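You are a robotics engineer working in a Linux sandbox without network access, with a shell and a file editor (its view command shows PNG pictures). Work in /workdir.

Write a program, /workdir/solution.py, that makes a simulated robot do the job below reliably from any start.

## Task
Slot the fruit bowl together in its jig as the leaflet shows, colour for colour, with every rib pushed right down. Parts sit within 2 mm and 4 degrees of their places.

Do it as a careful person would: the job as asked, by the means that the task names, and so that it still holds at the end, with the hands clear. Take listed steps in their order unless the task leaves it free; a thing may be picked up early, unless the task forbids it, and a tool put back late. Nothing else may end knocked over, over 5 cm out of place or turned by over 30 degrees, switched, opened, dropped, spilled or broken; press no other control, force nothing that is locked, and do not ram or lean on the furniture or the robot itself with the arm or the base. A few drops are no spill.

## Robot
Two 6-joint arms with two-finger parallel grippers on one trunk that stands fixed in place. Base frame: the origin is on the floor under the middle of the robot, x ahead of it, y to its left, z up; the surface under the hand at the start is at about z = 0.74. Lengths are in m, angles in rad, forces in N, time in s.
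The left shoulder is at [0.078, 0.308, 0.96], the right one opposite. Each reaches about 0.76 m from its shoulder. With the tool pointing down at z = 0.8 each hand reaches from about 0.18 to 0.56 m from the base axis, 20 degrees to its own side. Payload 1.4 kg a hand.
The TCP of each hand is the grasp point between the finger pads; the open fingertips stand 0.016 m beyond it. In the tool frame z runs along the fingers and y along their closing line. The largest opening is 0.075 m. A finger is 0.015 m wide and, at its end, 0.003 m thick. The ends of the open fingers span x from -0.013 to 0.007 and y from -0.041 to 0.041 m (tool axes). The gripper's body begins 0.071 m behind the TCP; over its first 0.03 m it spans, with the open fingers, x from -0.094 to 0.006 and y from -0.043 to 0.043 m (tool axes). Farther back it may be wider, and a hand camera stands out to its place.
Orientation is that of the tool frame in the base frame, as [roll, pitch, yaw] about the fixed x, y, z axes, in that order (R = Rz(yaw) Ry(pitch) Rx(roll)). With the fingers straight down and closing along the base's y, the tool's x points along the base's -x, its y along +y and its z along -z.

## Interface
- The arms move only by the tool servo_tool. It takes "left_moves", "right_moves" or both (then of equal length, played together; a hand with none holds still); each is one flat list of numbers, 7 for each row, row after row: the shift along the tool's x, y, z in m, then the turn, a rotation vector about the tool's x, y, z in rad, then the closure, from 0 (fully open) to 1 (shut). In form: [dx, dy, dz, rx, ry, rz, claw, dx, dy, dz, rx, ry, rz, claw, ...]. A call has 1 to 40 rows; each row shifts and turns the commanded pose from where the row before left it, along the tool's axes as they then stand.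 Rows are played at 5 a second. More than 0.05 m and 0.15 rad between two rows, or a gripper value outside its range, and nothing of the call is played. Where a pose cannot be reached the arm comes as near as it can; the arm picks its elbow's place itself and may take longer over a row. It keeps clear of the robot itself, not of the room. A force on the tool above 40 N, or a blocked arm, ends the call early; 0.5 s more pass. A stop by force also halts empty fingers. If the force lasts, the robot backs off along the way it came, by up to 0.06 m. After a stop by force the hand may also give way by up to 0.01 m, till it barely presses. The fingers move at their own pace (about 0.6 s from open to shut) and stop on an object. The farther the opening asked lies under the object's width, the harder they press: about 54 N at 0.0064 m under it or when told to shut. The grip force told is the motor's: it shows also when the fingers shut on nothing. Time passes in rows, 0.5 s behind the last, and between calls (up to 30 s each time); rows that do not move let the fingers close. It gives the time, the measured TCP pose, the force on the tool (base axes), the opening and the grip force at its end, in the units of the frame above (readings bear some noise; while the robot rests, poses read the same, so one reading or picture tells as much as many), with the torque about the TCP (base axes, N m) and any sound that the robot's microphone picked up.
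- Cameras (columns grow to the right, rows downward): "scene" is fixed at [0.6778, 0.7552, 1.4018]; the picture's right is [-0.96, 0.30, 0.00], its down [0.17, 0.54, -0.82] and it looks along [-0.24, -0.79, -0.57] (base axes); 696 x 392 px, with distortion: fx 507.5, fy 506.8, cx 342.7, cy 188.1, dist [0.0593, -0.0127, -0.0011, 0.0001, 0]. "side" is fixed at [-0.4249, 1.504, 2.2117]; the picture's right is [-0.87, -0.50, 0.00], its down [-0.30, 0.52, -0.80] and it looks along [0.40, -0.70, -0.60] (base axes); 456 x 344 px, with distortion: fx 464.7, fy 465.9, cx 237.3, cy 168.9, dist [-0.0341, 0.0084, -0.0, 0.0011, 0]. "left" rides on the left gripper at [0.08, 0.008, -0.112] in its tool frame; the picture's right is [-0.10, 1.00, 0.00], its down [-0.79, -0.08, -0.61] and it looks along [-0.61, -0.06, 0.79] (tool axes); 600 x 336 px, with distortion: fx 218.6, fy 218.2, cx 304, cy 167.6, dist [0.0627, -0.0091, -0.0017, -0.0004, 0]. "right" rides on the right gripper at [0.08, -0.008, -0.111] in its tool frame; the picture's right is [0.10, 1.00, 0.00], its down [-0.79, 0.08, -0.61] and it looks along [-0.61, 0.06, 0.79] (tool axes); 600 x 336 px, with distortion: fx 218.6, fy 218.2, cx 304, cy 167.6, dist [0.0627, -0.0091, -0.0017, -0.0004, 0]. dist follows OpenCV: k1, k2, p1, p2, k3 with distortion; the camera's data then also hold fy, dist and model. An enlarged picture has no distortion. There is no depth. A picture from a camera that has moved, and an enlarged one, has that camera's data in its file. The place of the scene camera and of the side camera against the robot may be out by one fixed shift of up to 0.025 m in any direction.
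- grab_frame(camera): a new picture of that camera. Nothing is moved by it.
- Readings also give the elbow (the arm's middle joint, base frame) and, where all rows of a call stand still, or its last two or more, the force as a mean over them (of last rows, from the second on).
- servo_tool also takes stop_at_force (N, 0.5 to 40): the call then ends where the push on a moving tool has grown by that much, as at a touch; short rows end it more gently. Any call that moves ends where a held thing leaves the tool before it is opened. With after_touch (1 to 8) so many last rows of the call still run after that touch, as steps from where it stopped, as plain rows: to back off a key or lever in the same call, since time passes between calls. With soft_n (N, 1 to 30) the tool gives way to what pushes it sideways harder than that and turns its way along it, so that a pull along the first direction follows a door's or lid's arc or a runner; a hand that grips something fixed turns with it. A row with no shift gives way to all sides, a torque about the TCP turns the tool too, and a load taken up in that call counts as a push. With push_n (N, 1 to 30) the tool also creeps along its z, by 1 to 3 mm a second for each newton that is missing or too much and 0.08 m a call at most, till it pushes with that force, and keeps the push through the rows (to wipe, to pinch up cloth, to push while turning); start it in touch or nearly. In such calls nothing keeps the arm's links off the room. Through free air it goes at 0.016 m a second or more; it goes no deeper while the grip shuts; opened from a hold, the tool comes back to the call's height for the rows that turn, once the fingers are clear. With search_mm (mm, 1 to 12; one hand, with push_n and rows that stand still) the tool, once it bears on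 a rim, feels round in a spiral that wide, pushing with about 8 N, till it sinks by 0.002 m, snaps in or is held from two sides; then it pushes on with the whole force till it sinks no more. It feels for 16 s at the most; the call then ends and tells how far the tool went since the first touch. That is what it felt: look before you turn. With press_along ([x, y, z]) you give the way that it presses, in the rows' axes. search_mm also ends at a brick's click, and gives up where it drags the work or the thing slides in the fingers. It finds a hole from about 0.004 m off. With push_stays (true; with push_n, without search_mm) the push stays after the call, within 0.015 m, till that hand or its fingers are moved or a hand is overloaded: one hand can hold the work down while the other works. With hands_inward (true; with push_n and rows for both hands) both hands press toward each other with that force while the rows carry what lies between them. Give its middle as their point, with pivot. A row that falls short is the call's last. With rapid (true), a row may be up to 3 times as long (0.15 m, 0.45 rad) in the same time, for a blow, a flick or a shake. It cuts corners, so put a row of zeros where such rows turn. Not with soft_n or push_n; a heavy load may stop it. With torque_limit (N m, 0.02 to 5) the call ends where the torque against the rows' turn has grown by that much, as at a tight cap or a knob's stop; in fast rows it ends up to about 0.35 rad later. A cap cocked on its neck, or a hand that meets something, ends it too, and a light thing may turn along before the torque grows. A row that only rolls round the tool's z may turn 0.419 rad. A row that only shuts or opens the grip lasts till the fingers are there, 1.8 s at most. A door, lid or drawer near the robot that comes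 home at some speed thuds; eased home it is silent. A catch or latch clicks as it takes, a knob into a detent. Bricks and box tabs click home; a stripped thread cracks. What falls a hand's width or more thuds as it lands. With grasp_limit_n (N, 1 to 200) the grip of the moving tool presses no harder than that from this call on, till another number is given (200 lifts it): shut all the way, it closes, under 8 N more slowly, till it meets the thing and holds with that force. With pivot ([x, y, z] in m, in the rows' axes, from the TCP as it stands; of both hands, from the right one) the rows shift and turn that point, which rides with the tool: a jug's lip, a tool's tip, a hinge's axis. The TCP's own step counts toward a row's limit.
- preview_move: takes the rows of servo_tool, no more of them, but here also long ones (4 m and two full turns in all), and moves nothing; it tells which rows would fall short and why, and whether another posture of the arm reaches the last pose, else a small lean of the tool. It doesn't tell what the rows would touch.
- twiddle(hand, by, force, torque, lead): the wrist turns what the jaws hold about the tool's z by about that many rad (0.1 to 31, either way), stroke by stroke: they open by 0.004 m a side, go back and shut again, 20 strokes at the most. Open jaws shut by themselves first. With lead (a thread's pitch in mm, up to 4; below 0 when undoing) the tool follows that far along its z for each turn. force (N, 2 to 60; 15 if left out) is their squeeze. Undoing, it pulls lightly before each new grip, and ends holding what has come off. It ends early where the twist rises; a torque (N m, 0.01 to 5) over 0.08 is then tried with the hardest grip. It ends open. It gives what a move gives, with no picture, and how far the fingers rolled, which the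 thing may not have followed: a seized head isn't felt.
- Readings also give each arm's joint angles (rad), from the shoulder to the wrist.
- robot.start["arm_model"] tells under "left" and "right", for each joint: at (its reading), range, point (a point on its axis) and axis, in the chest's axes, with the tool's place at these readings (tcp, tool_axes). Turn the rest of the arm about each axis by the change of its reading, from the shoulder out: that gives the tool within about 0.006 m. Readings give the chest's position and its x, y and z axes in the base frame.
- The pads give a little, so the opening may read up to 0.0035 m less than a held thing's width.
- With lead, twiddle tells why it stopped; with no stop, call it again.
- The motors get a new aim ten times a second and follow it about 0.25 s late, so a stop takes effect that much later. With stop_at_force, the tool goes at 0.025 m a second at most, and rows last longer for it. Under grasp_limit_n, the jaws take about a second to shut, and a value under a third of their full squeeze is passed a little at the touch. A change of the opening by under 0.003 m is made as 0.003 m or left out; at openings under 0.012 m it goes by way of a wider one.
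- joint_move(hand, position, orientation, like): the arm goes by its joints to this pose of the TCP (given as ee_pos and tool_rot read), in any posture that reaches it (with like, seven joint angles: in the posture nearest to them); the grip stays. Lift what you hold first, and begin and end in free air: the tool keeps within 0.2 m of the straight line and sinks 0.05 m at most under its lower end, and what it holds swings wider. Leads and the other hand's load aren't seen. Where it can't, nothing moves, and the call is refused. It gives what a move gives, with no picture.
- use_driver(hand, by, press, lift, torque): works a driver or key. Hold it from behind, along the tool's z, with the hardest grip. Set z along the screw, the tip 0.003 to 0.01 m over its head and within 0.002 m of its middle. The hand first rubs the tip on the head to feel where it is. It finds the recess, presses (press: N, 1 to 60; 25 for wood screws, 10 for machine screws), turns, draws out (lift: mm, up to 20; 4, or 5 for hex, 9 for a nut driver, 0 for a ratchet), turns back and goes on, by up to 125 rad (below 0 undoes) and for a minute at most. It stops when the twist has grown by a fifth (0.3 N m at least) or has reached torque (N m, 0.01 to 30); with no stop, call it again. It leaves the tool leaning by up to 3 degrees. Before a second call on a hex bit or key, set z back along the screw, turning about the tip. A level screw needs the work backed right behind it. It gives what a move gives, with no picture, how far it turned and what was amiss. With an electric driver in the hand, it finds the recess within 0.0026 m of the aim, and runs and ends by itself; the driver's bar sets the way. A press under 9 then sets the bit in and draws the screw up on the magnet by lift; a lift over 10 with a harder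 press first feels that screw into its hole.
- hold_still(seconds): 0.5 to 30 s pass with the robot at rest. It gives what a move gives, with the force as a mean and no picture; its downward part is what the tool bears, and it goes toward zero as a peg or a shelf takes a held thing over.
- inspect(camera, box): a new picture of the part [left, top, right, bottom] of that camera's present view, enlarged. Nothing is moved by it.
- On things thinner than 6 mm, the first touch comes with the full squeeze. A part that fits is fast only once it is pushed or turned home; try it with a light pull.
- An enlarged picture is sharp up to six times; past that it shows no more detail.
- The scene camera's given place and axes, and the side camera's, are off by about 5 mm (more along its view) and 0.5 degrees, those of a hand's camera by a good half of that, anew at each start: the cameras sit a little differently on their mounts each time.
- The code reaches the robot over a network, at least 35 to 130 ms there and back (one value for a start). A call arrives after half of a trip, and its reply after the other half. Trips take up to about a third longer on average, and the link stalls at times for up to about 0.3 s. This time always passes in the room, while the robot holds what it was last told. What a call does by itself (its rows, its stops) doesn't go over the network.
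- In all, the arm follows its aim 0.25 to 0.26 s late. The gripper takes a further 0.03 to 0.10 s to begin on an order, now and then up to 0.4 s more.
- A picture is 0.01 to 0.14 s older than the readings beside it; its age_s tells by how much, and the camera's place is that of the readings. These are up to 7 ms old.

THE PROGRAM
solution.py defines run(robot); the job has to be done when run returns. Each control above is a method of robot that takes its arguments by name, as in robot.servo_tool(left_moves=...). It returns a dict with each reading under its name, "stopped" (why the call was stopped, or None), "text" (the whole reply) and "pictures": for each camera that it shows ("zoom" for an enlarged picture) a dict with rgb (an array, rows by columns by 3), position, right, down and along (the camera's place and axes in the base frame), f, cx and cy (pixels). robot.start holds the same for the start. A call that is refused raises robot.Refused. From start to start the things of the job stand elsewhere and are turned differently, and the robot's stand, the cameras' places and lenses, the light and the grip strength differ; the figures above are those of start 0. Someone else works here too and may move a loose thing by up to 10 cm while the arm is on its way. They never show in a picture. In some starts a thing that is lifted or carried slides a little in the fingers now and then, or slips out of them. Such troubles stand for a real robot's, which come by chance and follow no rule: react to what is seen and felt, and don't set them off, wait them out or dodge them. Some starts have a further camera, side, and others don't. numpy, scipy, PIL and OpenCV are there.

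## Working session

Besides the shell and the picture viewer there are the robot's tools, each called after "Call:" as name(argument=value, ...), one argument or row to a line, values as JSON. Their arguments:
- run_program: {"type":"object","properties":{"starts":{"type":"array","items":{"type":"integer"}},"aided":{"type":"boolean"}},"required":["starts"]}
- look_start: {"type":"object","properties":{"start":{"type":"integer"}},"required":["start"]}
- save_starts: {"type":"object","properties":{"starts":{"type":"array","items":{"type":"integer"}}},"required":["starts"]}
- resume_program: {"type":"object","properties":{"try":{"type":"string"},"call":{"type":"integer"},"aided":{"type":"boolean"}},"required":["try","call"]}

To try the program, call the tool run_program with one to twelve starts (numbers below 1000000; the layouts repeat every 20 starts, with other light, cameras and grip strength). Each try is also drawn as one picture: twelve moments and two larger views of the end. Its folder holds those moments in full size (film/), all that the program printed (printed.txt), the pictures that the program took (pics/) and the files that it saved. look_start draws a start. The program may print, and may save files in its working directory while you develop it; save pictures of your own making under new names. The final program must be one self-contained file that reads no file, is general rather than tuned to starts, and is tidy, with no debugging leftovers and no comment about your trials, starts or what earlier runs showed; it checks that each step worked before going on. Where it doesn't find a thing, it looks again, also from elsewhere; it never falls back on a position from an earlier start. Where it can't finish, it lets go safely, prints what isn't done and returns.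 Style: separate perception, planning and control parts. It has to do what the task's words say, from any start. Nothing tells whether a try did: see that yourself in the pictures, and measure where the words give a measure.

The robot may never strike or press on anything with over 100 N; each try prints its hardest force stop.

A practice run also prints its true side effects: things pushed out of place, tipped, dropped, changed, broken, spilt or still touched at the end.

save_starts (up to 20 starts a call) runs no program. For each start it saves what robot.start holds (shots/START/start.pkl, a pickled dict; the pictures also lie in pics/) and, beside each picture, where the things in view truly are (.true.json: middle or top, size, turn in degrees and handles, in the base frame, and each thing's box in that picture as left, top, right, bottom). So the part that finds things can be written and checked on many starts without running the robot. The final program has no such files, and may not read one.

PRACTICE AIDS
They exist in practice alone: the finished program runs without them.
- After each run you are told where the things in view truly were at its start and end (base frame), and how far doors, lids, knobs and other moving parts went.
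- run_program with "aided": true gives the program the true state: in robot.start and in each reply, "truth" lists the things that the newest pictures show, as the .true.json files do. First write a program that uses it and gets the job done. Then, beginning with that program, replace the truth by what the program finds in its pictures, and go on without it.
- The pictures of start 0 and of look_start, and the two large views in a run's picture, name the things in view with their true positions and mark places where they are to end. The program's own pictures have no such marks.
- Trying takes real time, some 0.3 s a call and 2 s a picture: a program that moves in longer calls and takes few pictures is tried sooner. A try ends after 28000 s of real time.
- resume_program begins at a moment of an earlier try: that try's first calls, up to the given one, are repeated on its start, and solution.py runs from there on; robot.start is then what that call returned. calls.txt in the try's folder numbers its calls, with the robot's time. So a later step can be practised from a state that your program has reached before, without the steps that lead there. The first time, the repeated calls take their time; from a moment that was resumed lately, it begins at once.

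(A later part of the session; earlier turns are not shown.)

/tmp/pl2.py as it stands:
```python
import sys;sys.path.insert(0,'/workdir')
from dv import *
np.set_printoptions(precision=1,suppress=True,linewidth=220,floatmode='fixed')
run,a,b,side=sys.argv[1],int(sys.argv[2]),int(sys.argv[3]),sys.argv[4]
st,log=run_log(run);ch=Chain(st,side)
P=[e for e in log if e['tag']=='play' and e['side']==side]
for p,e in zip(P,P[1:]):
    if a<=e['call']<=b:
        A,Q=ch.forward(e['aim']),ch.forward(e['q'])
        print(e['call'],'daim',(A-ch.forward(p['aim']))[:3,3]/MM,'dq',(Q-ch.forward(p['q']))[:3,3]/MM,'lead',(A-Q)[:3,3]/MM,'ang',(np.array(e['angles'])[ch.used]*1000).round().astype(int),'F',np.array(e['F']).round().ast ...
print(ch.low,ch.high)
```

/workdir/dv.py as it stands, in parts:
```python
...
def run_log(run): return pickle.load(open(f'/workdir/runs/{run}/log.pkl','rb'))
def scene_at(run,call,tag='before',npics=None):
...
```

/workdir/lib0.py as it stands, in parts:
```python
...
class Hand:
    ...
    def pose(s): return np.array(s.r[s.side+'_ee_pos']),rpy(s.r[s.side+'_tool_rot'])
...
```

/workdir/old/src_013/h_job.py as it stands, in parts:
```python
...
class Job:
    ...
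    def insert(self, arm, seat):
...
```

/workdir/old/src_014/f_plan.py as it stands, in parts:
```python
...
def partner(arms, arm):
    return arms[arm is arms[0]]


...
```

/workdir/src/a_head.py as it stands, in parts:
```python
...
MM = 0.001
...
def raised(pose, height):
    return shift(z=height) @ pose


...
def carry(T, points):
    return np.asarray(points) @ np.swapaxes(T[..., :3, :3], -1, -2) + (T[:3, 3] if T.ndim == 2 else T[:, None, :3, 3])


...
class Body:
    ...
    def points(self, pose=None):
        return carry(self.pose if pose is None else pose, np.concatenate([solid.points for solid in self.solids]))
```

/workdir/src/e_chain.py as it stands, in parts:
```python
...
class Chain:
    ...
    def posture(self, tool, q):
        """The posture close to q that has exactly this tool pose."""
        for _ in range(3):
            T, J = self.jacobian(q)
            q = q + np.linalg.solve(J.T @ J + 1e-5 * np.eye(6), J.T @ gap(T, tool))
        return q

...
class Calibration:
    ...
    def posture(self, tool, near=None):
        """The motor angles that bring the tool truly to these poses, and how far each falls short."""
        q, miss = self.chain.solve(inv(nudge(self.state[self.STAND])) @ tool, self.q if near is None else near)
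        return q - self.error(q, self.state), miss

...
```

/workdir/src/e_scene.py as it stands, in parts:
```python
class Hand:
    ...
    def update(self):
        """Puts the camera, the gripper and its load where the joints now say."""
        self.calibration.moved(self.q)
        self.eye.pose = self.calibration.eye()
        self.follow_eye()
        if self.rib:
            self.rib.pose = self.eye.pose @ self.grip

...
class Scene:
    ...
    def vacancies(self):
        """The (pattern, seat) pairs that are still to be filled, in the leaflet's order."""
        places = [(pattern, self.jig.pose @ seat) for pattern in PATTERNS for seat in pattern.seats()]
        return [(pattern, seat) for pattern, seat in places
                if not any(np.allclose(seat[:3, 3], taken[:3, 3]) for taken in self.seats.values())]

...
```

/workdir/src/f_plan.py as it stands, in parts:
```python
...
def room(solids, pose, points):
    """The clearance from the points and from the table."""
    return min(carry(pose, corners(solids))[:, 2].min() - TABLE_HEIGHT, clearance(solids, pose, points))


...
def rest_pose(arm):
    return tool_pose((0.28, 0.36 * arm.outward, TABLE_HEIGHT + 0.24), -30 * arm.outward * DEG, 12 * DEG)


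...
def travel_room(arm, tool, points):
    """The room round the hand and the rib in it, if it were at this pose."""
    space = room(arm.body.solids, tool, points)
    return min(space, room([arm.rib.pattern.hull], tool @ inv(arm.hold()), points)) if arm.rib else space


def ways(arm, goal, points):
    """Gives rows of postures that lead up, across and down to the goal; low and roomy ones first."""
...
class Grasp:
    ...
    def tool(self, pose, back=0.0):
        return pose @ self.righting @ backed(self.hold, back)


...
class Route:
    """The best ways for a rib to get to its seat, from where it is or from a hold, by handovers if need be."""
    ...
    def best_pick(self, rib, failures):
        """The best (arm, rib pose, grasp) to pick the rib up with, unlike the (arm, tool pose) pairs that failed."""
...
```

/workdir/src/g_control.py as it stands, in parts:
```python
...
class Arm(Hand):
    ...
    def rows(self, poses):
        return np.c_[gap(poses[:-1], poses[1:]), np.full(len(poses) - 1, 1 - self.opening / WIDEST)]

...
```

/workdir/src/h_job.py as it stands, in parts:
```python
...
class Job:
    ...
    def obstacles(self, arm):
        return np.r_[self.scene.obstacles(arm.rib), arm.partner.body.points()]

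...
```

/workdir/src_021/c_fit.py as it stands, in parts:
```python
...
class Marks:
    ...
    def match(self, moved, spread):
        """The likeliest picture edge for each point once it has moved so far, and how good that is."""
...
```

Call:
run_program(
  starts=[140,141,142,143,144,145,146,147,148,149,151,153],
)

```text
start 140: the program ran to its end; ended at 1113 s after 803 calls; force stops 0; side effects: none; picture: runs/023_start140/film.png
truly, at the start (base frame, m): long maple rib middle [0.558, 0.203, 0.785], turned -6.0 degrees; long padauk rib middle [0.568, 0.298, 0.785], turned -6.0 degrees; long walnut rib middle [0.551, 0.139, 0.785], turned -6.0 degrees; long walnut rib middle [0.561, 0.235, 0.785], turned -6.0 degrees; long padauk rib middle [0.555, 0.171, 0.785], turned -6.0 degrees; long maple rib middle [0.565, 0.267, 0.785], turned -6.0 degrees; short maple rib middle [0.499, -0.356, 0.785], turned -6.0 degrees; short oak rib middle [0.509, -0.26, 0.784], turned -6.0 degrees; short padauk rib middle [0.493, -0.42, 0.784], turned -6.0 degrees; short walnut rib middle [0.506, -0.292, 0.784], turned -6.0 degrees; short padauk rib middle [0.513, -0.229, 0.784], turned -6.0 degrees; short oak rib middle [0.496, -0.388, 0.784], turned -6.0 degrees; short maple rib middle [0.503, -0.324, 0.785], turned -6.0 degrees
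truly, at the end (base frame, m): long maple rib middle [0.616, -0.054, 0.785], turned -96.0 degrees; long padauk rib middle [0.481, -0.039, 0.785], turned -96.0 degrees; long walnut rib middle [0.549, -0.047, 0.785], turned -96.0 degrees; long walnut rib middle [0.515, -0.043, 0.785], turned -96.0 degrees; long padauk rib middle [0.583, -0.05, 0.785], turned -96.0 degrees; long maple rib middle [0.447, -0.036, 0.785], turned -96.0 degrees; short maple rib middle [0.522, -0.146, 0.785], turned -6.0 degrees; short oak rib middle [0.539, 0.023, 0.784], turned -6.0 degrees; short padauk rib middle [0.528, -0.079, 0.784], turned -6.0 degrees; short walnut rib middle [0.532, -0.045, 0.784], turned -6.0 degrees; short padauk rib middle [0.536, -0.011, 0.784], turned -6.0 degrees; short oak rib middle [0.525, -0.112, 0.784], turned -6.0 degrees; short maple rib middle [0.542, 0.057, 0.785], turned 174.0 degrees
Trying again: the short maple rib does not go into its slots.
Trying again: the short maple rib does not go into its slots.
Trying again: the short maple rib slid in the right hand.
The bowl is together, with every rib right down.

start 141: the program ran to its end; ended at 1058 s after 814 calls; force stops 0; side effects: none; picture: runs/023_start141/film.png
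truly, at the start (base frame, m): long maple rib middle [0.558, 0.153, 0.785], turned -6.0 degrees; long padauk rib middle [0.568, 0.249, 0.785], turned -6.0 degrees; long walnut rib middle [0.551, 0.09, 0.785], turned -6.0 degrees; long walnut rib middle [0.561, 0.185, 0.785], turned -6.0 degrees; long padauk rib middle [0.555, 0.121, 0.785], turned -6.0 degrees; long maple rib middle [0.565, 0.217, 0.785], turned -6.0 degrees; short maple rib middle [0.499, -0.406, 0.785], turned -6.0 degrees; short oak rib middle [0.509, -0.31, 0.784], turned -6.0 degrees; short padauk rib middle [0.493, -0.469, 0.784], turned -6.0 degrees; short walnut rib middle [0.506, -0.342, 0.784], turned -6.0 degrees; short padauk rib middle [0.513, -0.278, 0.784], turned -6.0 degrees; short oak rib middle [0.496, -0.438, 0.784], turned -6.0 degrees; short maple rib middle [0.503, -0.374, 0.785], turned -6.0 degrees
truly, at the end (base frame, m): long maple rib middle [0.616, -0.103, 0.785], turned -96.0 degrees; long padauk rib middle [0.481, -0.089, 0.785], turned -96.0 degrees; long walnut rib middle [0.515, -0.092, 0.785], turned -96.0 degrees; long walnut rib middle [0.549, -0.096, 0.785], turned -96.0 degrees; long padauk rib middle [0.583, -0.1, 0.785], turned -96.0 degrees; long maple rib middle [0.447, -0.085, 0.785], turned -96.0 degrees; short maple rib middle [0.521, -0.196, 0.785], turned -6.0 degrees; short oak rib middle [0.539, -0.027, 0.784], turned -6.0 degrees; short padauk rib middle [0.528, -0.128, 0.784], turned -6.0 degrees; short walnut rib middle [0.532, -0.094, 0.784], turned -6.0 degrees; short padauk rib middle [0.536, -0.061, 0.784], turned -6.0 degrees; short oak rib middle [0.525, -0.162, 0.784], turned -6.0 degrees; short maple rib middle [0.543, 0.007, 0.785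], turned -6.0 degrees
The bowl is together, with every rib right down.

start 142: the program ran to its end; ended at 971 s after 704 calls; force stops 0; side effects: none; picture: runs/023_start142/film.png
truly, at the start (base frame, m): long maple rib middle [0.558, 0.203, 0.785], turned -6.0 degrees; long padauk rib middle [0.568, 0.298, 0.785], turned -6.0 degrees; long walnut rib middle [0.551, 0.139, 0.785], turned -6.0 degrees; long walnut rib middle [0.561, 0.235, 0.785], turned -6.0 degrees; long padauk rib middle [0.555, 0.171, 0.785], turned -6.0 degrees; long maple rib middle [0.565, 0.267, 0.785], turned -6.0 degrees; short maple rib middle [0.499, -0.356, 0.785], turned -6.0 degrees; short oak rib middle [0.509, -0.26, 0.784], turned -6.0 degrees; short padauk rib middle [0.493, -0.42, 0.784], turned -6.0 degrees; short walnut rib middle [0.506, -0.292, 0.784], turned -6.0 degrees; short padauk rib middle [0.513, -0.229, 0.784], turned -6.0 degrees; short oak rib middle [0.496, -0.388, 0.784], turned -6.0 degrees; short maple rib middle [0.503, -0.324, 0.785], turned -6.0 degrees
truly, at the end (base frame, m): long maple rib middle [0.616, -0.054, 0.785], turned -96.0 degrees; long padauk rib middle [0.481, -0.04, 0.785], turned -96.0 degrees; long walnut rib middle [0.549, -0.047, 0.785], turned -96.0 degrees; long walnut rib middle [0.515, -0.043, 0.785], turned -96.0 degrees; long padauk rib middle [0.582, -0.05, 0.785], turned -96.0 degrees; long maple rib middle [0.447, -0.036, 0.785], turned -96.0 degrees; short maple rib middle [0.521, -0.146, 0.785], turned -6.0 degrees; short oak rib middle [0.539, 0.023, 0.784], turned -6.0 degrees; short padauk rib middle [0.528, -0.078, 0.784], turned -6.0 degrees; short walnut rib middle [0.532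, -0.045, 0.784], turned -6.0 degrees; short padauk rib middle [0.535, -0.011, 0.784], turned -6.0 degrees; short oak rib middle [0.525, -0.112, 0.784], turned -6.0 degrees; short maple rib middle [0.542, 0.056, 0.785], turned 174.0 degrees
The bowl is together, with every rib right down.

start 143: the program ran to its end; ended at 978 s after 711 calls; force stops 0; side effects: none; picture: runs/023_start143/film.png
truly, at the start (base frame, m): long maple rib middle [0.558, 0.203, 0.785], turned -6.0 degrees; long padauk rib middle [0.568, 0.298, 0.785], turned -6.0 degrees; long walnut rib middle [0.551, 0.139, 0.785], turned -6.0 degrees; long walnut rib middle [0.561, 0.235, 0.785], turned -6.0 degrees; long padauk rib middle [0.555, 0.171, 0.785], turned -6.0 degrees; long maple rib middle [0.565, 0.267, 0.785], turned -6.0 degrees; short maple rib middle [0.499, -0.356, 0.785], turned -6.0 degrees; short oak rib middle [0.509, -0.26, 0.784], turned -6.0 degrees; short padauk rib middle [0.493, -0.42, 0.784], turned -6.0 degrees; short walnut rib middle [0.506, -0.292, 0.784], turned -6.0 degrees; short padauk rib middle [0.513, -0.229, 0.784], turned -6.0 degrees; short oak rib middle [0.496, -0.388, 0.784], turned -6.0 degrees; short maple rib middle [0.503, -0.324, 0.785], turned -6.0 degrees
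truly, at the end (base frame, m): long maple rib middle [0.616, -0.053, 0.785], turned -96.0 degrees; long padauk rib middle [0.481, -0.039, 0.785], turned -96.0 degrees; long walnut rib middle [0.549, -0.046, 0.785], turned -96.0 degrees; long walnut rib middle [0.515, -0.043, 0.785], turned -96.0 degrees; long padauk rib middle [0.583, -0.05, 0.785], turned -96.0 degrees; long maple rib middle [0.447, -0.036, 0.785], turned -96.0 degrees; short maple rib middle [0.521, -0.146, 0.785], turned -6.0 degrees; short oak rib middle [0.539, 0.023, 0.784], turned -6.0 degrees; short padauk rib middle [0.528, -0.078, 0.784], turned -6.0 degrees; short walnut rib middle [0.532, -0.045, 0.784], turned -6.0 degrees; short padauk rib middle [0.535, -0.011, 0.784], turned -6.0 degrees; short oak rib middle [0.525, -0.112, 0.784], turned -6.0 degrees; short maple rib middle [0.542, 0.057, 0.785], turned 174.0 degrees
The bowl is together, with every rib right down.

start 144: the program ran to its end; ended at 981 s after 722 calls; force stops 0; side effects: none; picture: runs/023_start144/film.png
truly, at the start (base frame, m): long maple rib middle [0.558, 0.203, 0.785], turned -6.0 degrees; long padauk rib middle [0.568, 0.298, 0.785], turned -6.0 degrees; long walnut rib middle [0.551, 0.139, 0.785], turned -6.0 degrees; long walnut rib middle [0.561, 0.235, 0.785], turned -6.0 degrees; long padauk rib middle [0.555, 0.171, 0.785], turned -6.0 degrees; long maple rib middle [0.565, 0.267, 0.785], turned -6.0 degrees; short maple rib middle [0.499, -0.356, 0.785], turned -6.0 degrees; short oak rib middle [0.509, -0.26, 0.784], turned -6.0 degrees; short padauk rib middle [0.493, -0.42, 0.784], turned -6.0 degrees; short walnut rib middle [0.506, -0.292, 0.784], turned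 -6.0 degrees; short padauk rib middle [0.513, -0.229, 0.784], turned -6.0 degrees; short oak rib middle [0.496, -0.388, 0.784], turned -6.0 degrees; short maple rib middle [0.503, -0.324, 0.785], turned -6.0 degrees
truly, at the end (base frame, m): long maple rib middle [0.616, -0.053, 0.785], turned -96.0 degrees; long padauk rib middle [0.481, -0.04, 0.785], turned -96.0 degrees; long walnut rib middle [0.515, -0.043, 0.785], turned -96.0 degrees; long walnut rib middle [0.549, -0.046, 0.785], turned -96.0 degrees; long padauk rib middle [0.583, -0.05, 0.785], turned -96.0 degrees; long maple rib middle [0.447, -0.036, 0.785], turned -96.0 degrees; short maple rib middle [0.521, -0.146, 0.785], turned -6.0 degrees; short oak rib middle [0.539, 0.023, 0.784], turned -6.0 degrees; short padauk rib middle [0.528, -0.078, 0.784], turned -6.0 degrees; short walnut rib middle [0.532, -0.045, 0.784], turned -6.0 degrees; short padauk rib middle [0.535, -0.011, 0.784], turned -6.0 degrees; short oak rib middle [0.525, -0.112, 0.784], turned -6.0 degrees; short maple rib middle [0.542, 0.057, 0.785], turned 174.0 degrees
The bowl is together, with every rib right down.

start 145: the program ran to its end; ended at 582 s after 438 calls; force stops 0; side effects: none; picture: runs/023_start145/film.png
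truly, at the start (base frame, m): long maple rib middle [0.558, 0.203, 0.785], turned -6.0 degrees; long padauk rib middle [0.568, 0.298, 0.785], turned -6.0 degrees; long walnut rib middle [0.551, 0.139, 0.785], turned -6.0 degrees; long walnut rib middle [0.561, 0.235, 0.785], turned -6.0 degrees; long padauk rib middle [0.555, 0.171, 0.785], turned -6.0 degrees; long maple rib middle [0.565, 0.267, 0.785], turned -6.0 degrees; short maple rib middle [0.499, -0.356, 0.785], turned -6.0 degrees; short oak rib middle [0.509, -0.26, 0.784], turned -6.0 degrees; short padauk rib middle [0.493, -0.42, 0.784], turned -6.0 degrees; short walnut rib middle [0.506, -0.292, 0.784], turned -6.0 degrees; short padauk rib middle [0.513, -0.229, 0.784], turned -6.0 degrees; short oak rib middle [0.496, -0.388, 0.784], turned -6.0 degrees; short maple rib middle [0.503, -0.324, 0.785], turned -6.0 degrees
truly, at the end (base frame, m): long maple rib middle [0.617, -0.053, 0.785], turned -96.0 degrees; long padauk rib middle [0.482, -0.039, 0.785], turned -96.0 degrees; long walnut rib middle [0.515, -0.043, 0.785], turned -96.0 degrees; long walnut rib middle [0.549, -0.047, 0.785], turned -96.0 degrees; long padauk rib middle [0.583, -0.05, 0.785], turned -96.0 degrees; long maple rib middle [0.446, -0.035, 0.785], turned -96.0 degrees; short maple rib middle [0.499, -0.356, 0.785], turned -6.0 degrees; short oak rib middle [0.509, -0.26, 0.784], turned -6.0 degrees; short padauk rib middle [0.493, -0.42, 0.784], turned -6.0 degrees; short walnut rib middle [0.506, -0.292, 0.784], turned -6.0 degrees; short padauk rib middle [0.513, -0.229, 0.784], turned -6.0 degrees; short oak rib middle [0.496, -0.388, 0.784], turned -6.0 degrees; short maple rib middle [0.503, -0.324, 0.785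], turned -6.0 degrees; bowl leaflet middle [0.795, -0.089, 0.873], turned -94.0 degrees
Trying again: the right hand has no free way.
Trying again: the right hand has no free way.
Trying again: the right hand has no free way.
Trying again: the right hand has no free way.
Trying again: the right hand has no free way.
Trying again: the right hand has no free way.
Trying again: the right hand has no free way.
Trying again: the right hand has no free way.
Trying again: the right hand has no free way.
Trying again: the right hand has no free way.
Trying again: the right hand has no free way.
Trying again: the right hand has no free way.
Trying again: the right hand has no free way.
Trying again: the right hand has no free way.
Trying again: the right hand has no free way.
The bowl is not finished: the right hand has no free way. 6 of its 13 ribs are set in.

start 146: the program ran to its end; ended at 965 s after 666 calls; force stops 0; side effects: none; picture: runs/023_start146/film.png
truly, at the start (base frame, m): long maple rib middle [0.558, 0.103, 0.785], turned -6.0 degrees; long padauk rib middle [0.568, 0.198, 0.785], turned -6.0 degrees; long walnut rib middle [0.551, 0.039, 0.785], turned -6.0 degrees; long walnut rib middle [0.561, 0.135, 0.785], turned -6.0 degrees; long padauk rib middle [0.555, 0.071, 0.785], turned -6.0 degrees; long maple rib middle [0.565, 0.167, 0.785], turned -6.0 degrees; short maple rib middle [0.499, -0.456, 0.785], turned -6.0 degrees; short oak rib middle [0.509, -0.36, 0.784], turned -6.0 degrees; short padauk rib middle [0.493, -0.52, 0.784], turned -6.0 degrees; short walnut rib middle [0.506, -0.392, 0.784], turned -6.0 degrees; short padauk rib middle [0.513, -0.329, 0.784], turned -6.0 degrees; short oak rib middle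 [0.496, -0.488, 0.784], turned -6.0 degrees; short maple rib middle [0.503, -0.424, 0.785], turned -6.0 degrees; bow tie middle [0.384, 0.761, 0.748], turned -84.0 degrees
truly, at the end (base frame, m): long maple rib middle [0.616, -0.153, 0.785], turned -96.0 degrees; long padauk rib middle [0.481, -0.139, 0.785], turned -96.0 degrees; long walnut rib middle [0.515, -0.143, 0.785], turned 84.0 degrees; long walnut rib middle [0.549, -0.146, 0.785], turned -96.0 degrees; long padauk rib middle [0.583, -0.15, 0.785], turned -96.0 degrees; long maple rib middle [0.447, -0.136, 0.785], turned -96.0 degrees; short maple rib middle [0.521, -0.246, 0.785], turned -6.0 degrees; short oak rib middle [0.539, -0.077, 0.784], turned -6.0 degrees; short padauk rib middle [0.528, -0.178, 0.784], turned -6.0 degrees; short walnut rib middle [0.532, -0.145, 0.784], turned -6.0 degrees; short padauk rib middle [0.535, -0.111, 0.784], turned -6.0 degrees; short oak rib middle [0.525, -0.212, 0.784], turned -6.0 degrees; short maple rib middle [0.543, -0.043, 0.785], turned -6.0 degrees
The bowl is together, with every rib right down.

start 147: the program ran to its end; ended at 959 s after 742 calls; force stops 0; side effects: none; picture: runs/023_start147/film.png
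truly, at the start (base frame, m): long maple rib middle [0.558, 0.203, 0.785], turned -6.0 degrees; long padauk rib middle [0.568, 0.298, 0.785], turned -6.0 degrees; long walnut rib middle [0.551, 0.139, 0.785], turned -6.0 degrees; long walnut rib middle [0.561, 0.235, 0.785], turned -6.0 degrees; long padauk rib middle [0.555, 0.171, 0.785], turned -6.0 degrees; long maple rib middle [0.565, 0.267, 0.785], turned -6.0 degrees; short maple rib middle [0.499, -0.356, 0.785], turned -6.0 degrees; short oak rib middle [0.509, -0.26, 0.784], turned -6.0 degrees; short padauk rib middle [0.493, -0.42, 0.784], turned -6.0 degrees; short walnut rib middle [0.506, -0.292, 0.784], turned -6.0 degrees; short padauk rib middle [0.513, -0.229, 0.784], turned -6.0 degrees; short oak rib middle [0.496, -0.388, 0.784], turned -6.0 degrees; short maple rib middle [0.503, -0.324, 0.785], turned -6.0 degrees
truly, at the end (base frame, m): long maple rib middle [0.616, -0.053, 0.785], turned -96.0 degrees; long padauk rib middle [0.481, -0.039, 0.785], turned -96.0 degrees; long walnut rib middle [0.549, -0.046, 0.785], turned -96.0 degrees; long walnut rib middle [0.515, -0.043, 0.785], turned -96.0 degrees; long padauk rib middle [0.583, -0.05, 0.785], turned -96.0 degrees; long maple rib middle [0.447, -0.036, 0.785], turned -96.0 degrees; short maple rib middle [0.522, -0.146, 0.785], turned -6.0 degrees; short oak rib middle [0.539, 0.023, 0.784], turned -6.0 degrees; short padauk rib middle [0.528, -0.079, 0.784], turned -6.0 degrees; short walnut rib middle [0.532, -0.045, 0.784], turned -6.0 degrees; short padauk rib middle [0.535, -0.011, 0.784], turned -6.0 degrees; short oak rib middle [0.525, -0.112, 0.784], turned -6.0 degrees; short maple rib middle [0.542, 0.057, 0.785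], turned 174.0 degrees
The bowl is together, with every rib right down.

start 148: the program ran to its end; ended at 959 s after 678 calls; force stops 0; side effects: none; picture: runs/023_start148/film.png
truly, at the start (base frame, m): long maple rib middle [0.558, 0.203, 0.785], turned -6.0 degrees; long padauk rib middle [0.568, 0.298, 0.785], turned -6.0 degrees; long walnut rib middle [0.551, 0.139, 0.785], turned -6.0 degrees; long walnut rib middle [0.561, 0.235, 0.785], turned -6.0 degrees; long padauk rib middle [0.555, 0.171, 0.785], turned -6.0 degrees; long maple rib middle [0.565, 0.267, 0.785], turned -6.0 degrees; short maple rib middle [0.499, -0.356, 0.785], turned -6.0 degrees; short oak rib middle [0.509, -0.26, 0.784], turned -6.0 degrees; short padauk rib middle [0.493, -0.42, 0.784], turned -6.0 degrees; short walnut rib middle [0.506, -0.292, 0.784], turned -6.0 degrees; short padauk rib middle [0.513, -0.229, 0.784], turned -6.0 degrees; short oak rib middle [0.496, -0.388, 0.784], turned -6.0 degrees; short maple rib middle [0.503, -0.324, 0.785], turned -6.0 degrees
truly, at the end (base frame, m): long maple rib middle [0.616, -0.053, 0.785], turned -96.0 degrees; long padauk rib middle [0.481, -0.039, 0.785], turned -96.0 degrees; long walnut rib middle [0.549, -0.046, 0.785], turned -96.0 degrees; long walnut rib middle [0.515, -0.043, 0.785], turned -96.0 degrees; long padauk rib middle [0.583, -0.05, 0.785], turned -96.0 degrees; long maple rib middle [0.447, -0.036, 0.785], turned -96.0 degrees; short maple rib middle [0.522, -0.146, 0.785], turned -6.0 degrees; short oak rib middle [0.539, 0.023, 0.784], turned -6.0 degrees; short padauk rib middle [0.528, -0.079, 0.784], turned -6.0 degrees; short walnut rib middle [0.532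, -0.045, 0.784], turned -6.0 degrees; short padauk rib middle [0.535, -0.011, 0.784], turned -6.0 degrees; short oak rib middle [0.525, -0.112, 0.784], turned -6.0 degrees; short maple rib middle [0.542, 0.057, 0.785], turned 174.0 degrees
The bowl is together, with every rib right down.

start 149: the program ran to its end; ended at 1000 s after 780 calls; force stops 0; side effects: none; picture: runs/023_start149/film.png
truly, at the start (base frame, m): long maple rib middle [0.558, 0.203, 0.785], turned -6.0 degrees; long padauk rib middle [0.568, 0.298, 0.785], turned -6.0 degrees; long walnut rib middle [0.551, 0.139, 0.785], turned -6.0 degrees; long walnut rib middle [0.561, 0.235, 0.785], turned -6.0 degrees; long padauk rib middle [0.555, 0.171, 0.785], turned -6.0 degrees; long maple rib middle [0.565, 0.267, 0.785], turned -6.0 degrees; short maple rib middle [0.499, -0.356, 0.785], turned -6.0 degrees; short oak rib middle [0.509, -0.26, 0.784], turned -6.0 degrees; short padauk rib middle [0.493, -0.42, 0.784], turned -6.0 degrees; short walnut rib middle [0.506, -0.292, 0.784], turned -6.0 degrees; short padauk rib middle [0.513, -0.229, 0.784], turned -6.0 degrees; short oak rib middle [0.496, -0.388, 0.784], turned -6.0 degrees; short maple rib middle [0.503, -0.324, 0.785], turned -6.0 degrees
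truly, at the end (base frame, m): long maple rib middle [0.616, -0.053, 0.785], turned -96.0 degrees; long padauk rib middle [0.481, -0.039, 0.785], turned -96.0 degrees; long walnut rib middle [0.515, -0.043, 0.785], turned -96.0 degrees; long walnut rib middle [0.549, -0.047, 0.785], turned -96.0 degrees; long padauk rib middle [0.583, -0.05, 0.785], turned -96.0 degrees; long maple rib middle [0.447, -0.036, 0.785], turned -96.0 degrees; short maple rib middle [0.521, -0.146, 0.785], turned -6.0 degrees; short oak rib middle [0.539, 0.023, 0.784], turned -6.0 degrees; short padauk rib middle [0.528, -0.078, 0.784], turned -6.0 degrees; short walnut rib middle [0.532, -0.045, 0.784], turned -6.0 degrees; short padauk rib middle [0.535, -0.011, 0.784], turned -6.0 degrees; short oak rib middle [0.525, -0.112, 0.784], turned -6.0 degrees; short maple rib middle [0.542, 0.057, 0.785], turned 174.0 degrees
The bowl is together, with every rib right down.

start 151: the program ran to its end; ended at 1004 s after 707 calls; force stops 0; side effects: none; picture: runs/023_start151/film.png
truly, at the start (base frame, m): long maple rib middle [0.558, 0.103, 0.785], turned -6.0 degrees; long padauk rib middle [0.568, 0.198, 0.785], turned -6.0 degrees; long walnut rib middle [0.551, 0.039, 0.785], turned -6.0 degrees; long walnut rib middle [0.561, 0.135, 0.785], turned -6.0 degrees; long padauk rib middle [0.555, 0.071, 0.785], turned -6.0 degrees; long maple rib middle [0.565, 0.167, 0.785], turned -6.0 degrees; short maple rib middle [0.499, -0.456, 0.785], turned -6.0 degrees; short oak rib middle [0.509, -0.36, 0.784], turned -6.0 degrees; short padauk rib middle [0.493, -0.52, 0.784], turned -6.0 degrees; short walnut rib middle [0.506, -0.392, 0.784], turned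 -6.0 degrees; short padauk rib middle [0.513, -0.329, 0.784], turned -6.0 degrees; short oak rib middle [0.496, -0.488, 0.784], turned -6.0 degrees; short maple rib middle [0.503, -0.424, 0.785], turned -6.0 degrees; bow tie middle [0.384, 0.761, 0.748], turned -84.0 degrees
truly, at the end (base frame, m): long maple rib middle [0.616, -0.153, 0.785], turned 84.0 degrees; long padauk rib middle [0.481, -0.139, 0.785], turned -96.0 degrees; long walnut rib middle [0.515, -0.143, 0.785], turned 84.0 degrees; long walnut rib middle [0.549, -0.146, 0.785], turned -96.0 degrees; long padauk rib middle [0.583, -0.15, 0.785], turned -96.0 degrees; long maple rib middle [0.447, -0.136, 0.785], turned -96.0 degrees; short maple rib middle [0.521, -0.246, 0.785], turned -6.0 degrees; short oak rib middle [0.539, -0.077, 0.784], turned -6.0 degrees; short padauk rib middle [0.528, -0.178, 0.784], turned -6.0 degrees; short walnut rib middle [0.532, -0.145, 0.784], turned -6.0 degrees; short padauk rib middle [0.535, -0.111, 0.784], turned -6.0 degrees; short oak rib middle [0.525, -0.212, 0.784], turned -6.0 degrees; short maple rib middle [0.543, -0.043, 0.785], turned -6.0 degrees
Trying again: the right hand has no free way.
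Trying again: the right hand has no free way.
Trying again: the right hand has no free way.
Trying again: the right hand has no free way.
Trying again: the right hand has no free way.
Trying again: the right hand has no free way.
Trying again: the right hand has no free way.
The bowl is together, with every rib right down.

start 153: the program ran to its end; ended at 1210 s after 877 calls; force stops 0; side effects: none; picture: runs/023_start153/film.png
truly, at the start (base frame, m): long maple rib middle [0.558, 0.153, 0.785], turned -6.0 degrees; long padauk rib middle [0.568, 0.248, 0.785], turned -6.0 degrees; long walnut rib middle [0.551, 0.089, 0.785], turned -6.0 degrees; long walnut rib middle [0.561, 0.185, 0.785], turned -6.0 degrees; long padauk rib middle [0.555, 0.121, 0.785], turned -6.0 degrees; long maple rib middle [0.565, 0.217, 0.785], turned -6.0 degrees; short maple rib middle [0.499, -0.406, 0.785], turned -6.0 degrees; short oak rib middle [0.509, -0.31, 0.784], turned -6.0 degrees; short padauk rib middle [0.493, -0.47, 0.784], turned -6.0 degrees; short walnut rib middle [0.506, -0.342, 0.784], turned -6.0 degrees; short padauk rib middle [0.513, -0.279, 0.784], turned -6.0 degrees; short oak rib middle [0.496, -0.438, 0.784], turned -6.0 degrees; short maple rib middle [0.503, -0.374, 0.785], turned -6.0 degrees
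truly, at the end (base frame, m): long maple rib middle [0.616, -0.104, 0.785], turned -96.0 degrees; long padauk rib middle [0.481, -0.089, 0.785], turned -96.0 degrees; long walnut rib middle [0.515, -0.093, 0.785], turned -96.0 degrees; long walnut rib middle [0.549, -0.097, 0.785], turned -96.0 degrees; long padauk rib middle [0.583, -0.1, 0.785], turned -96.0 degrees; long maple rib middle [0.448, -0.086, 0.785], turned -96.0 degrees; short maple rib middle [0.521, -0.196, 0.785], turned -6.0 degrees; short oak rib middle [0.539, -0.027, 0.784], turned -6.0 degrees; short padauk rib middle [0.528, -0.128, 0.784], turned -6.0 degrees; short walnut rib middle [0.532, -0.095, 0.784], turned -6.0 degrees; short padauk rib middle [0.535, -0.061, 0.784], turned -6.0 degrees; short oak rib middle [0.525, -0.162, 0.784], turned -6.0 degrees; short maple rib middle [0.543, 0.007, 0.785], turned -6.0 degrees
The bowl is together, with every rib right down.
```

```bash
cd /workdir; grep -v "joints allow" runs/023_start145/log.txt | grep -n "" | sed -n '/TROUBLE/,$p' | head -0; awk '/TROUBLE/{c++} c<3' runs/023_start145/log.txt | tail -24 | sed 's/  */ /g' | cut -c1-230; echo; awk '/TROUBLE/{c++} c<2' runs/023_start151/log.txt | tail -16 | sed 's/  */ /g' | cut -c1-230; grep -c REFUSED runs/023*/log.txt | tr '\n' ' '
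```

```text
 389 settle right [ 0.1 -1.3 0.3 0.7 -0.4 0.2]
 390 settle right [-0.2 -0.7 1.1 0.5 -0.3 -0.1]
 391 settle right [-0.2 -0.3 1.5 0.9 -0.3 0.2]
 393 eye left [-0.0 0.2 -0.0 0.0 -0.0 -0.0] sup 0.80
 393 eye right [-0.0 -0.6 0.0 -0.0 0.0 0.1] sup 0.68
 393 grip [-0.0 0.0 -0.0 0.0 -0.0 -0.0] sup [0.76, 0.74] doubt [0.6 0.3 0.5 0.3 0.3 0.2]
 393 align [ 0.1 0.4 -1.3 -0.9 0.3 -0.3]
 396 eye left [-0.0 0.0 0.1 -0.0 -0.0 -0.0] sup 0.80
 396 eye right [-0.3 -0.4 0.1 -0.2 0.0 0.1] sup 0.66
 396 grip [ 0.1 -0.2 -0.1 -0.0 -0.0 0.1] sup [0.78, 0.71] doubt [0.6 0.3 0.5 0.4 0.3 0.2]
 396 down 1 low 5 [ 0.2 1.0 0.4 2.8 -0.3 -0.1]
 401 eye left [-0.2 -0.7 0.0 -0.1 -0.0 -0.0] sup 0.81
 401 eye right [ 0.6 -0.7 0.3 -0.1 0.0 -0.1] sup 0.76
 401 CHECK long maple rib [ 0.1 -0.0 0.1 -0.0 -0.2 -0.0] sup [79.0 75.0 87.0 78.0 73.0 74.0] z [-0.1 -0.1 -0.1 -0.1 0.2 0.1]
 401 pick cost 8.4
 401 PICK short walnut rib right [-102.0 0.0 43.3] [0.5, 0.0, -0.87] 20 0 tool [0.5, -0.04, -0.87]
 402 take aim left [ 0.2 -0.2 14.1 -15.2 -9.2 2.9]
 403 take aim right [ -3.2 2.5 -36.3 26.8 -9.6 -0.1]
 403 way left 1.5 0.92 False
 406 way left 1.5 0.981 False
 408 TROUBLE the right hand has no free way
 408 way left 1.5 0.979 False
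 410 TROUBLE the right hand has no free way
 410 way left 1.5 0.981 False

 402 align [ 0.2 0.7 -5.2 1.6 -0.1 -0.2]
 405 eye left [ 0.2 0.1 0.0 0.0 -0.0 -0.0] sup 0.82
 405 eye right [ 0.9 0.1 -1.3 -0.1 -0.1 0.1] sup 0.64
 405 grip [-0.1 0.0 0.2 -0.1 0.1 0.2] sup [0.8, 0.75] doubt [0.7 0.4 0.5 0.4 0.3 0.2]
 405 down 1 low 5 [ 0.4 -1.0 7.4 -2.4 -0.0 -0.2]
 410 eye left [ 0.0 -0.4 -0.1 -0.1 0.0 0.0] sup 0.82
 410 eye right [ 1.1 -0.9 -1.1 -0.1 -0.1 -0.0] sup 0.71
 410 CHECK long maple rib [-0.4 0.2 0.4 -2.4 0.3 0.1] sup [78.0 73.0 82.0 70.0 76.0 70.0] z [-0.1 -0.1 -0.0 0.0 0.1 0.4]
 410 pick cost 8.0
 410 PICK short walnut rib right [-102.0 0.0 43.3] [0.42, 0.0, -0.91] 20 0 tool [0.42, -0.03, -0.91]
 411 take aim left [ 0.2 7.1 -1.8 -5.1 -3.9 -0.7]
 412 take aim right [ 0.1 -58.7 73.2 -22.4 -1.5 7.4]
 412 way left 1.5 0.92 False
 415 way left 1.5 0.979 False
 417 TROUBLE the right hand has no free way
 417 way left 1.5 0.978 False
runs/023_start140/log.txt:0 runs/023_start141/log.txt:0 runs/023_start142/log.txt:0 runs/023_start143/log.txt:0 runs/023_start144/log.txt:0 runs/023_start145/log.txt:0 runs/023_start146/log.txt:0 runs/023_start147/log.txt:0 runs/023_start148/log.txt:0 runs/023_start149/log.txt:0 runs/023_start151/log.txt:0 runs/023_start153/log.txt:0 
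```

```bash
cd /workdir && cat > /tmp/fw.py <<'E'
import sys;sys.path.insert(0,'/workdir')
from dv import *
import dv
np.set_printoptions(precision=1,suppress=True,linewidth=220,floatmode='fixed')
run,call=sys.argv[1],int(sys.argv[2])
S,hs,vs=scene_at(run,call,'mark')
st,log=run_log(run)
arm=S.hands[1]
print('q',arm.q*100,'tool',arm.body.pose[:3,3]/MM,arm.body.pose[:3,2]*100)
pts=np.r_[S.obstacles(),arm.partner.body.points()]
print('room start',travel_room(arm,arm.body.pose,pts)/MM,'screen',room(arm.body.solids,arm.body.pose,carry(S.jig.pose,S.SCREEN))/MM)
for h in (12,24,48,96): print(h,travel_room(arm,raised(arm.body.pose,h*MM),pts)/MM,arm.calibration.posture(raised(arm.body.pose,h*MM))[1]/MM)
pat,seat=S.vacancies()[0];rib=next(r for r in S.ribs if r.pattern is pat)
R=Route(S.hands,pat,seat,S.jig,S.obstacles(rib));a,pose,g=R.best_pick(rib,[])
arm.opening=g.opening;arm.update()
goal=g.tool(pose,45*MM);print('goal',goal[:3,3]/MM,travel_room(arm,goal,pts)/MM,arm.calibration.posture(goal)[0]*100,arm.calibration.posture(goal)[1]/MM)
print(len(list(ways(arm,goal,pts))),len(list(ways(arm,rest_pose(arm),pts))))
q0=arm.q;q1=arm.calibration.posture(goal)[0]
print([round(travel_room(arm,t,pts)/MM,1) for t in arm.calibration.tool(np.linspace(q0,q1,25))])
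q1=arm.calibration.posture(raised(rest_pose(arm),0.04))[0]
print([round(travel_room(arm,t,pts)/MM,1) for t in arm.calibration.tool(np.linspace(q0,q1,25))])
E
python3 /tmp/fw.py 023_start145 410 | sed 's/np.float64//g'; python3 /tmp/fw.py 023_start151 417| sed 's/np.float64//g'; python3 /tmp/pl2.py 023_start151 395 412 right | cut -c1-170
```

```text
q [  19.1  131.3   45.1  109.4   83.8 -122.8] tool [ 605.9 -135.4  819.4] [  8.7  69.7 -71.2]
room start 4.650509491449508 screen 30.0
12 11.612975867840506 26.113346265203965
24 20.134346405012387 58.21987752615108
48 30.0 130.4343776101429
96 30.0 174.78794986422312
pick cost 8.4
goal [ 396.3 -303.3  851.2] 14.118229968595033 [  8.7  13.1 227.9  24.1 166.1  11.3] 0.00012431573596361528
0 0
[(4.7), (4.4), (5.2), (6.1), (6.3), (7.9), (5.4), (7.2), (12.4), (9.5), (14.9), (13.7), (19.3), (22.2), (23.1), (27.0), 30.0, 30.0, 30.0, 30.0, 30.0, (29.1), (24.5), (18.7), (14.1)]
[(4.7), (13.6), (19.3), (26.2), 30.0, 30.0, 30.0, 30.0, 30.0, 30.0, 30.0, 30.0, 30.0, 30.0, 30.0, 30.0, 30.0, 30.0, 30.0, 30.0, 30.0, 30.0, 30.0, 30.0, 30.0]
q [  -0.6  134.8   41.3  128.6   78.0 -140.3] tool [ 613.7 -214.7  809.6] [  8.0  70.2 -70.8]
room start 2.162142023230496 screen 30.0
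12 3.8057925879722063 2.0290640071792874
24 12.278971996855796 3.557579623574354
48 29.225330814623035 7.217072178323915
96 30.0 16.90134721375476
pick cost 8.0
goal [ 410.4 -382.1  851.9] 14.396839124834596 [-25.3  22.4 213.6  37.5 149.7 -10.5] 9.592069958796754e-06
0 0
[(2.2), (1.8), (0.9), (-0.7), (-1.3), (-0.8), (-1.8), (2.9), (2.5), (7.7), (11.2), (14.3), (20.3), (26.5), 30.0, 30.0, 30.0, 30.0, 30.0, 30.0, 30.0, (27.2), (22.5), (17.9), (14.4)]
[(2.2), (7.9), (13.4), (21.4), (28.8), 30.0, 30.0, 30.0, 30.0, 30.0, 30.0, 30.0, 30.0, 30.0, 30.0, 30.0, 30.0, 30.0, 30.0, 30.0, 30.0, 30.0, 30.0, 30.0, 30.0]
395 daim [1.0 0.4 0.3] dq [ 0.0 -0.0 -0.1] lead [ 3.5 -1.0  0.1] ang [    0  1169   815   970   787 -1415] F [-2 -1  0]
396 daim [0.9 0.2 0.2] dq [-0.0  0.1 -0.4] lead [ 4.4 -0.9  0.6] ang [    0  1171   813   972   787 -1415] F [-6  1  1]
397 daim [ 0.9  0.1 -0.0] dq [ 0.2 -0.2  0.2] lead [ 5.1 -0.6  0.4] ang [    0  1171   812   972   787 -1415] F [-4  0  1]
398 daim [ 1.1 -0.0  0.2] dq [ 0.4 -0.2 -0.0] lead [ 5.8 -0.4  0.6] ang [    0  1175   808   974   785 -1415] F [-4  0  1]
399 daim [-2.3 -0.1 -0.5] dq [-0.1 -0.1  0.2] lead [ 3.7 -0.4 -0.1] ang [    0  1173   810   974   785 -1415] F [ 0 -1  0]
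400 daim [ 0.8 -0.1  0.2] dq [ 0.0  0.3 -0.4] lead [ 4.4 -0.8  0.6] ang [    0  1175   806   976   785 -1415] F [-7  0 -1]
403 daim [ -4.9  -0.1 -11.0] dq [ 3.4 -1.0 -2.6] lead [-3.9  0.0 -7.8] ang [   -3  1365   433  1227   778 -1408] F [-2  1  1]
406 daim [ 2.1 -0.1  3.9] dq [ 0.2 -0.5 -1.2] lead [-2.0  0.4 -2.7] ang [   -5  1384   396  1248   778 -1410] F [ 5  0 -1]
407 daim [0.0 0.0 0.0] dq [-3.0  0.3 -7.9] lead [1.0 0.1 5.2] ang [   -5  1375   445  1222   778 -1408] F [-2  0  0]
408 daim [-5.7  0.4 31.9] dq [-2.3 -1.0 25.6] lead [-2.5  1.5 11.5] ang [   -5  1349   394  1297   780 -1401] F [ 5 -1 -2]
[-2.6 -1.5  0.5 -1.5  0.1 -2.0] [3.0 2.0 3.0 1.5 3.1 2.0]
```

```bash
cd /workdir && cat > /tmp/downs.py <<'E'
import sys,glob,re,collections
import numpy as np
cnt=collections.defaultdict(collections.Counter)
for f in sorted(glob.glob(f'/workdir/runs/{sys.argv[1]}*/log.txt')):
    cur=None;n=collections.Counter();rows=[]
    for l in open(f):
        l=re.sub(r' +',' ',l.strip())
        m=re.match(r'(\d+) PICK (\w+ \w+)',l)
        if m: cur=m[2];rows=[];c0=int(m[1])
        m=re.match(r'(\d+) SET IN lean (\S+) \[ ?(.*)\]',l)
        if m: lean=float(m[2]);el=float(m[3].split()[2])
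        m=re.match(r'(\d+) next step \S+ (\w+)',l)
        if m: side=m[2][0]
        m=re.match(r'(\d+) down (\d) low (\d+) \[ ?(.*)\]',l)
        if m: rows.append('%s:low%s[%s]'%(m[2],m[3],m[4]))
        m=re.match(r'(\d+) CHECK',l)
        if m and cur:
            n[cur]+=1;key=cur+str(n[cur]);cnt[key][len(rows)]+=1
            if len(rows)>1 and len(sys.argv)>2: print(f[-11:-8],c0,key,side,'lean',lean,'el',el,' '.join(rows)[:int(sys.argv[2])])
            cur=None
for k,v in cnt.items(): print(k,dict(sorted(v.items())))
E
python3 /tmp/downs.py 023 200
```

```text
140 219 long padauk2 r lean 0.0 el 89.1 0:low0[0.3 -1.5 12.0 0.1 0.1 -0.3] 1:low0[-0.2 0.2 0.1 -0.1 0.0 -0.2]
140 627 short maple1 r lean 0.0 el 221.4 0:low2[-0.4 0.4 13.0 0.5 2.7 0.2] 1:low3[-0.8 0.6 15.4 1.6 5.4 0.8] 2:low8[-0.8 0.1 14.7 1.2 4.9 0.3] 3:low8[-0.3 -0.2 14.3 0.8 4.1 0.1] 4:low8[0.3 -1.0 13.0 0.0 3.4 0.2] 0:low8[-0.2 -0.1 15.4 0.0 2.4
142 622 short maple2 l lean 0.0 el 107.1 0:low1[-0.5 0.8 14.3 0.5 2.0 -0.0] 1:low0[0.5 1.1 0.4 0.3 0.3 -0.2]
143 592 short maple1 r lean 0.0 el 139.2 0:low5[-0.0 0.1 17.3 0.0 0.1 0.4] 1:low6[-0.0 0.0 3.5 0.4 0.2 -0.2]
144 506 short oak1 r lean 0.0 el 116.3 0:low2[0.8 1.4 24.7 0.3 -0.3 0.4] 1:low3[-0.4 0.2 0.2 -0.1 -0.0 -0.2]
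145 294 long maple2 r lean 8.0 el 92.5 0:low5[-0.6 1.0 10.9 5.7 0.3 -0.1] 1:low5[0.2 1.0 0.4 2.8 -0.3 -0.1]
147 533 short oak1 r lean 0.0 el 113.1 0:low4[0.7 0.5 21.0 -0.2 -2.7 0.4] 1:low5[0.3 0.6 2.9 0.3 -0.3 0.1]
148 291 long maple2 r lean 0.0 el 85.4 0:low5[-0.2 -1.8 12.0 -0.3 0.4 0.1] 1:low5[0.0 0.2 2.3 0.5 0.0 -0.0]
151 316 long maple2 r lean -8.0 el 89.5 0:low5[1.0 -1.0 11.3 -5.0 -0.5 -0.2] 1:low5[0.4 -1.0 7.4 -2.4 -0.0 -0.2]
153 593 short oak1 r lean 0.0 el 128.7 0:low3[-0.9 -0.3 25.6 0.1 0.3 0.3] 1:low3[-0.1 -0.6 3.4 -1.1 -0.1 -0.1]
153 713 short maple1 r lean 0.0 el 134.7 0:low11[0.6 -0.0 19.3 0.4 0.8 0.2] 1:low11[0.6 -0.3 19.3 0.2 0.7 0.2] 2:low11[0.6 -0.3 16.8 0.0 -0.4 0.1] 3:low11[0.6 -0.2 16.5 0.1 -0.4 0.1] 4:low11[0.8 -0.1 3.5 -0.4 -2.4 0.1]
long walnut1 {1: 12}
long walnut2 {1: 12}
long padauk1 {1: 12}
long padauk2 {1: 11, 2: 1}
long maple1 {1: 12}
long maple2 {1: 9, 2: 3}
short walnut1 {1: 11}
short padauk1 {1: 11}
short padauk2 {1: 11}
short oak1 {1: 8, 2: 3}
short oak2 {1: 11}
short maple1 {1: 8, 2: 1, 5: 1, 14: 1}
short maple2 {1: 10, 2: 1}
```

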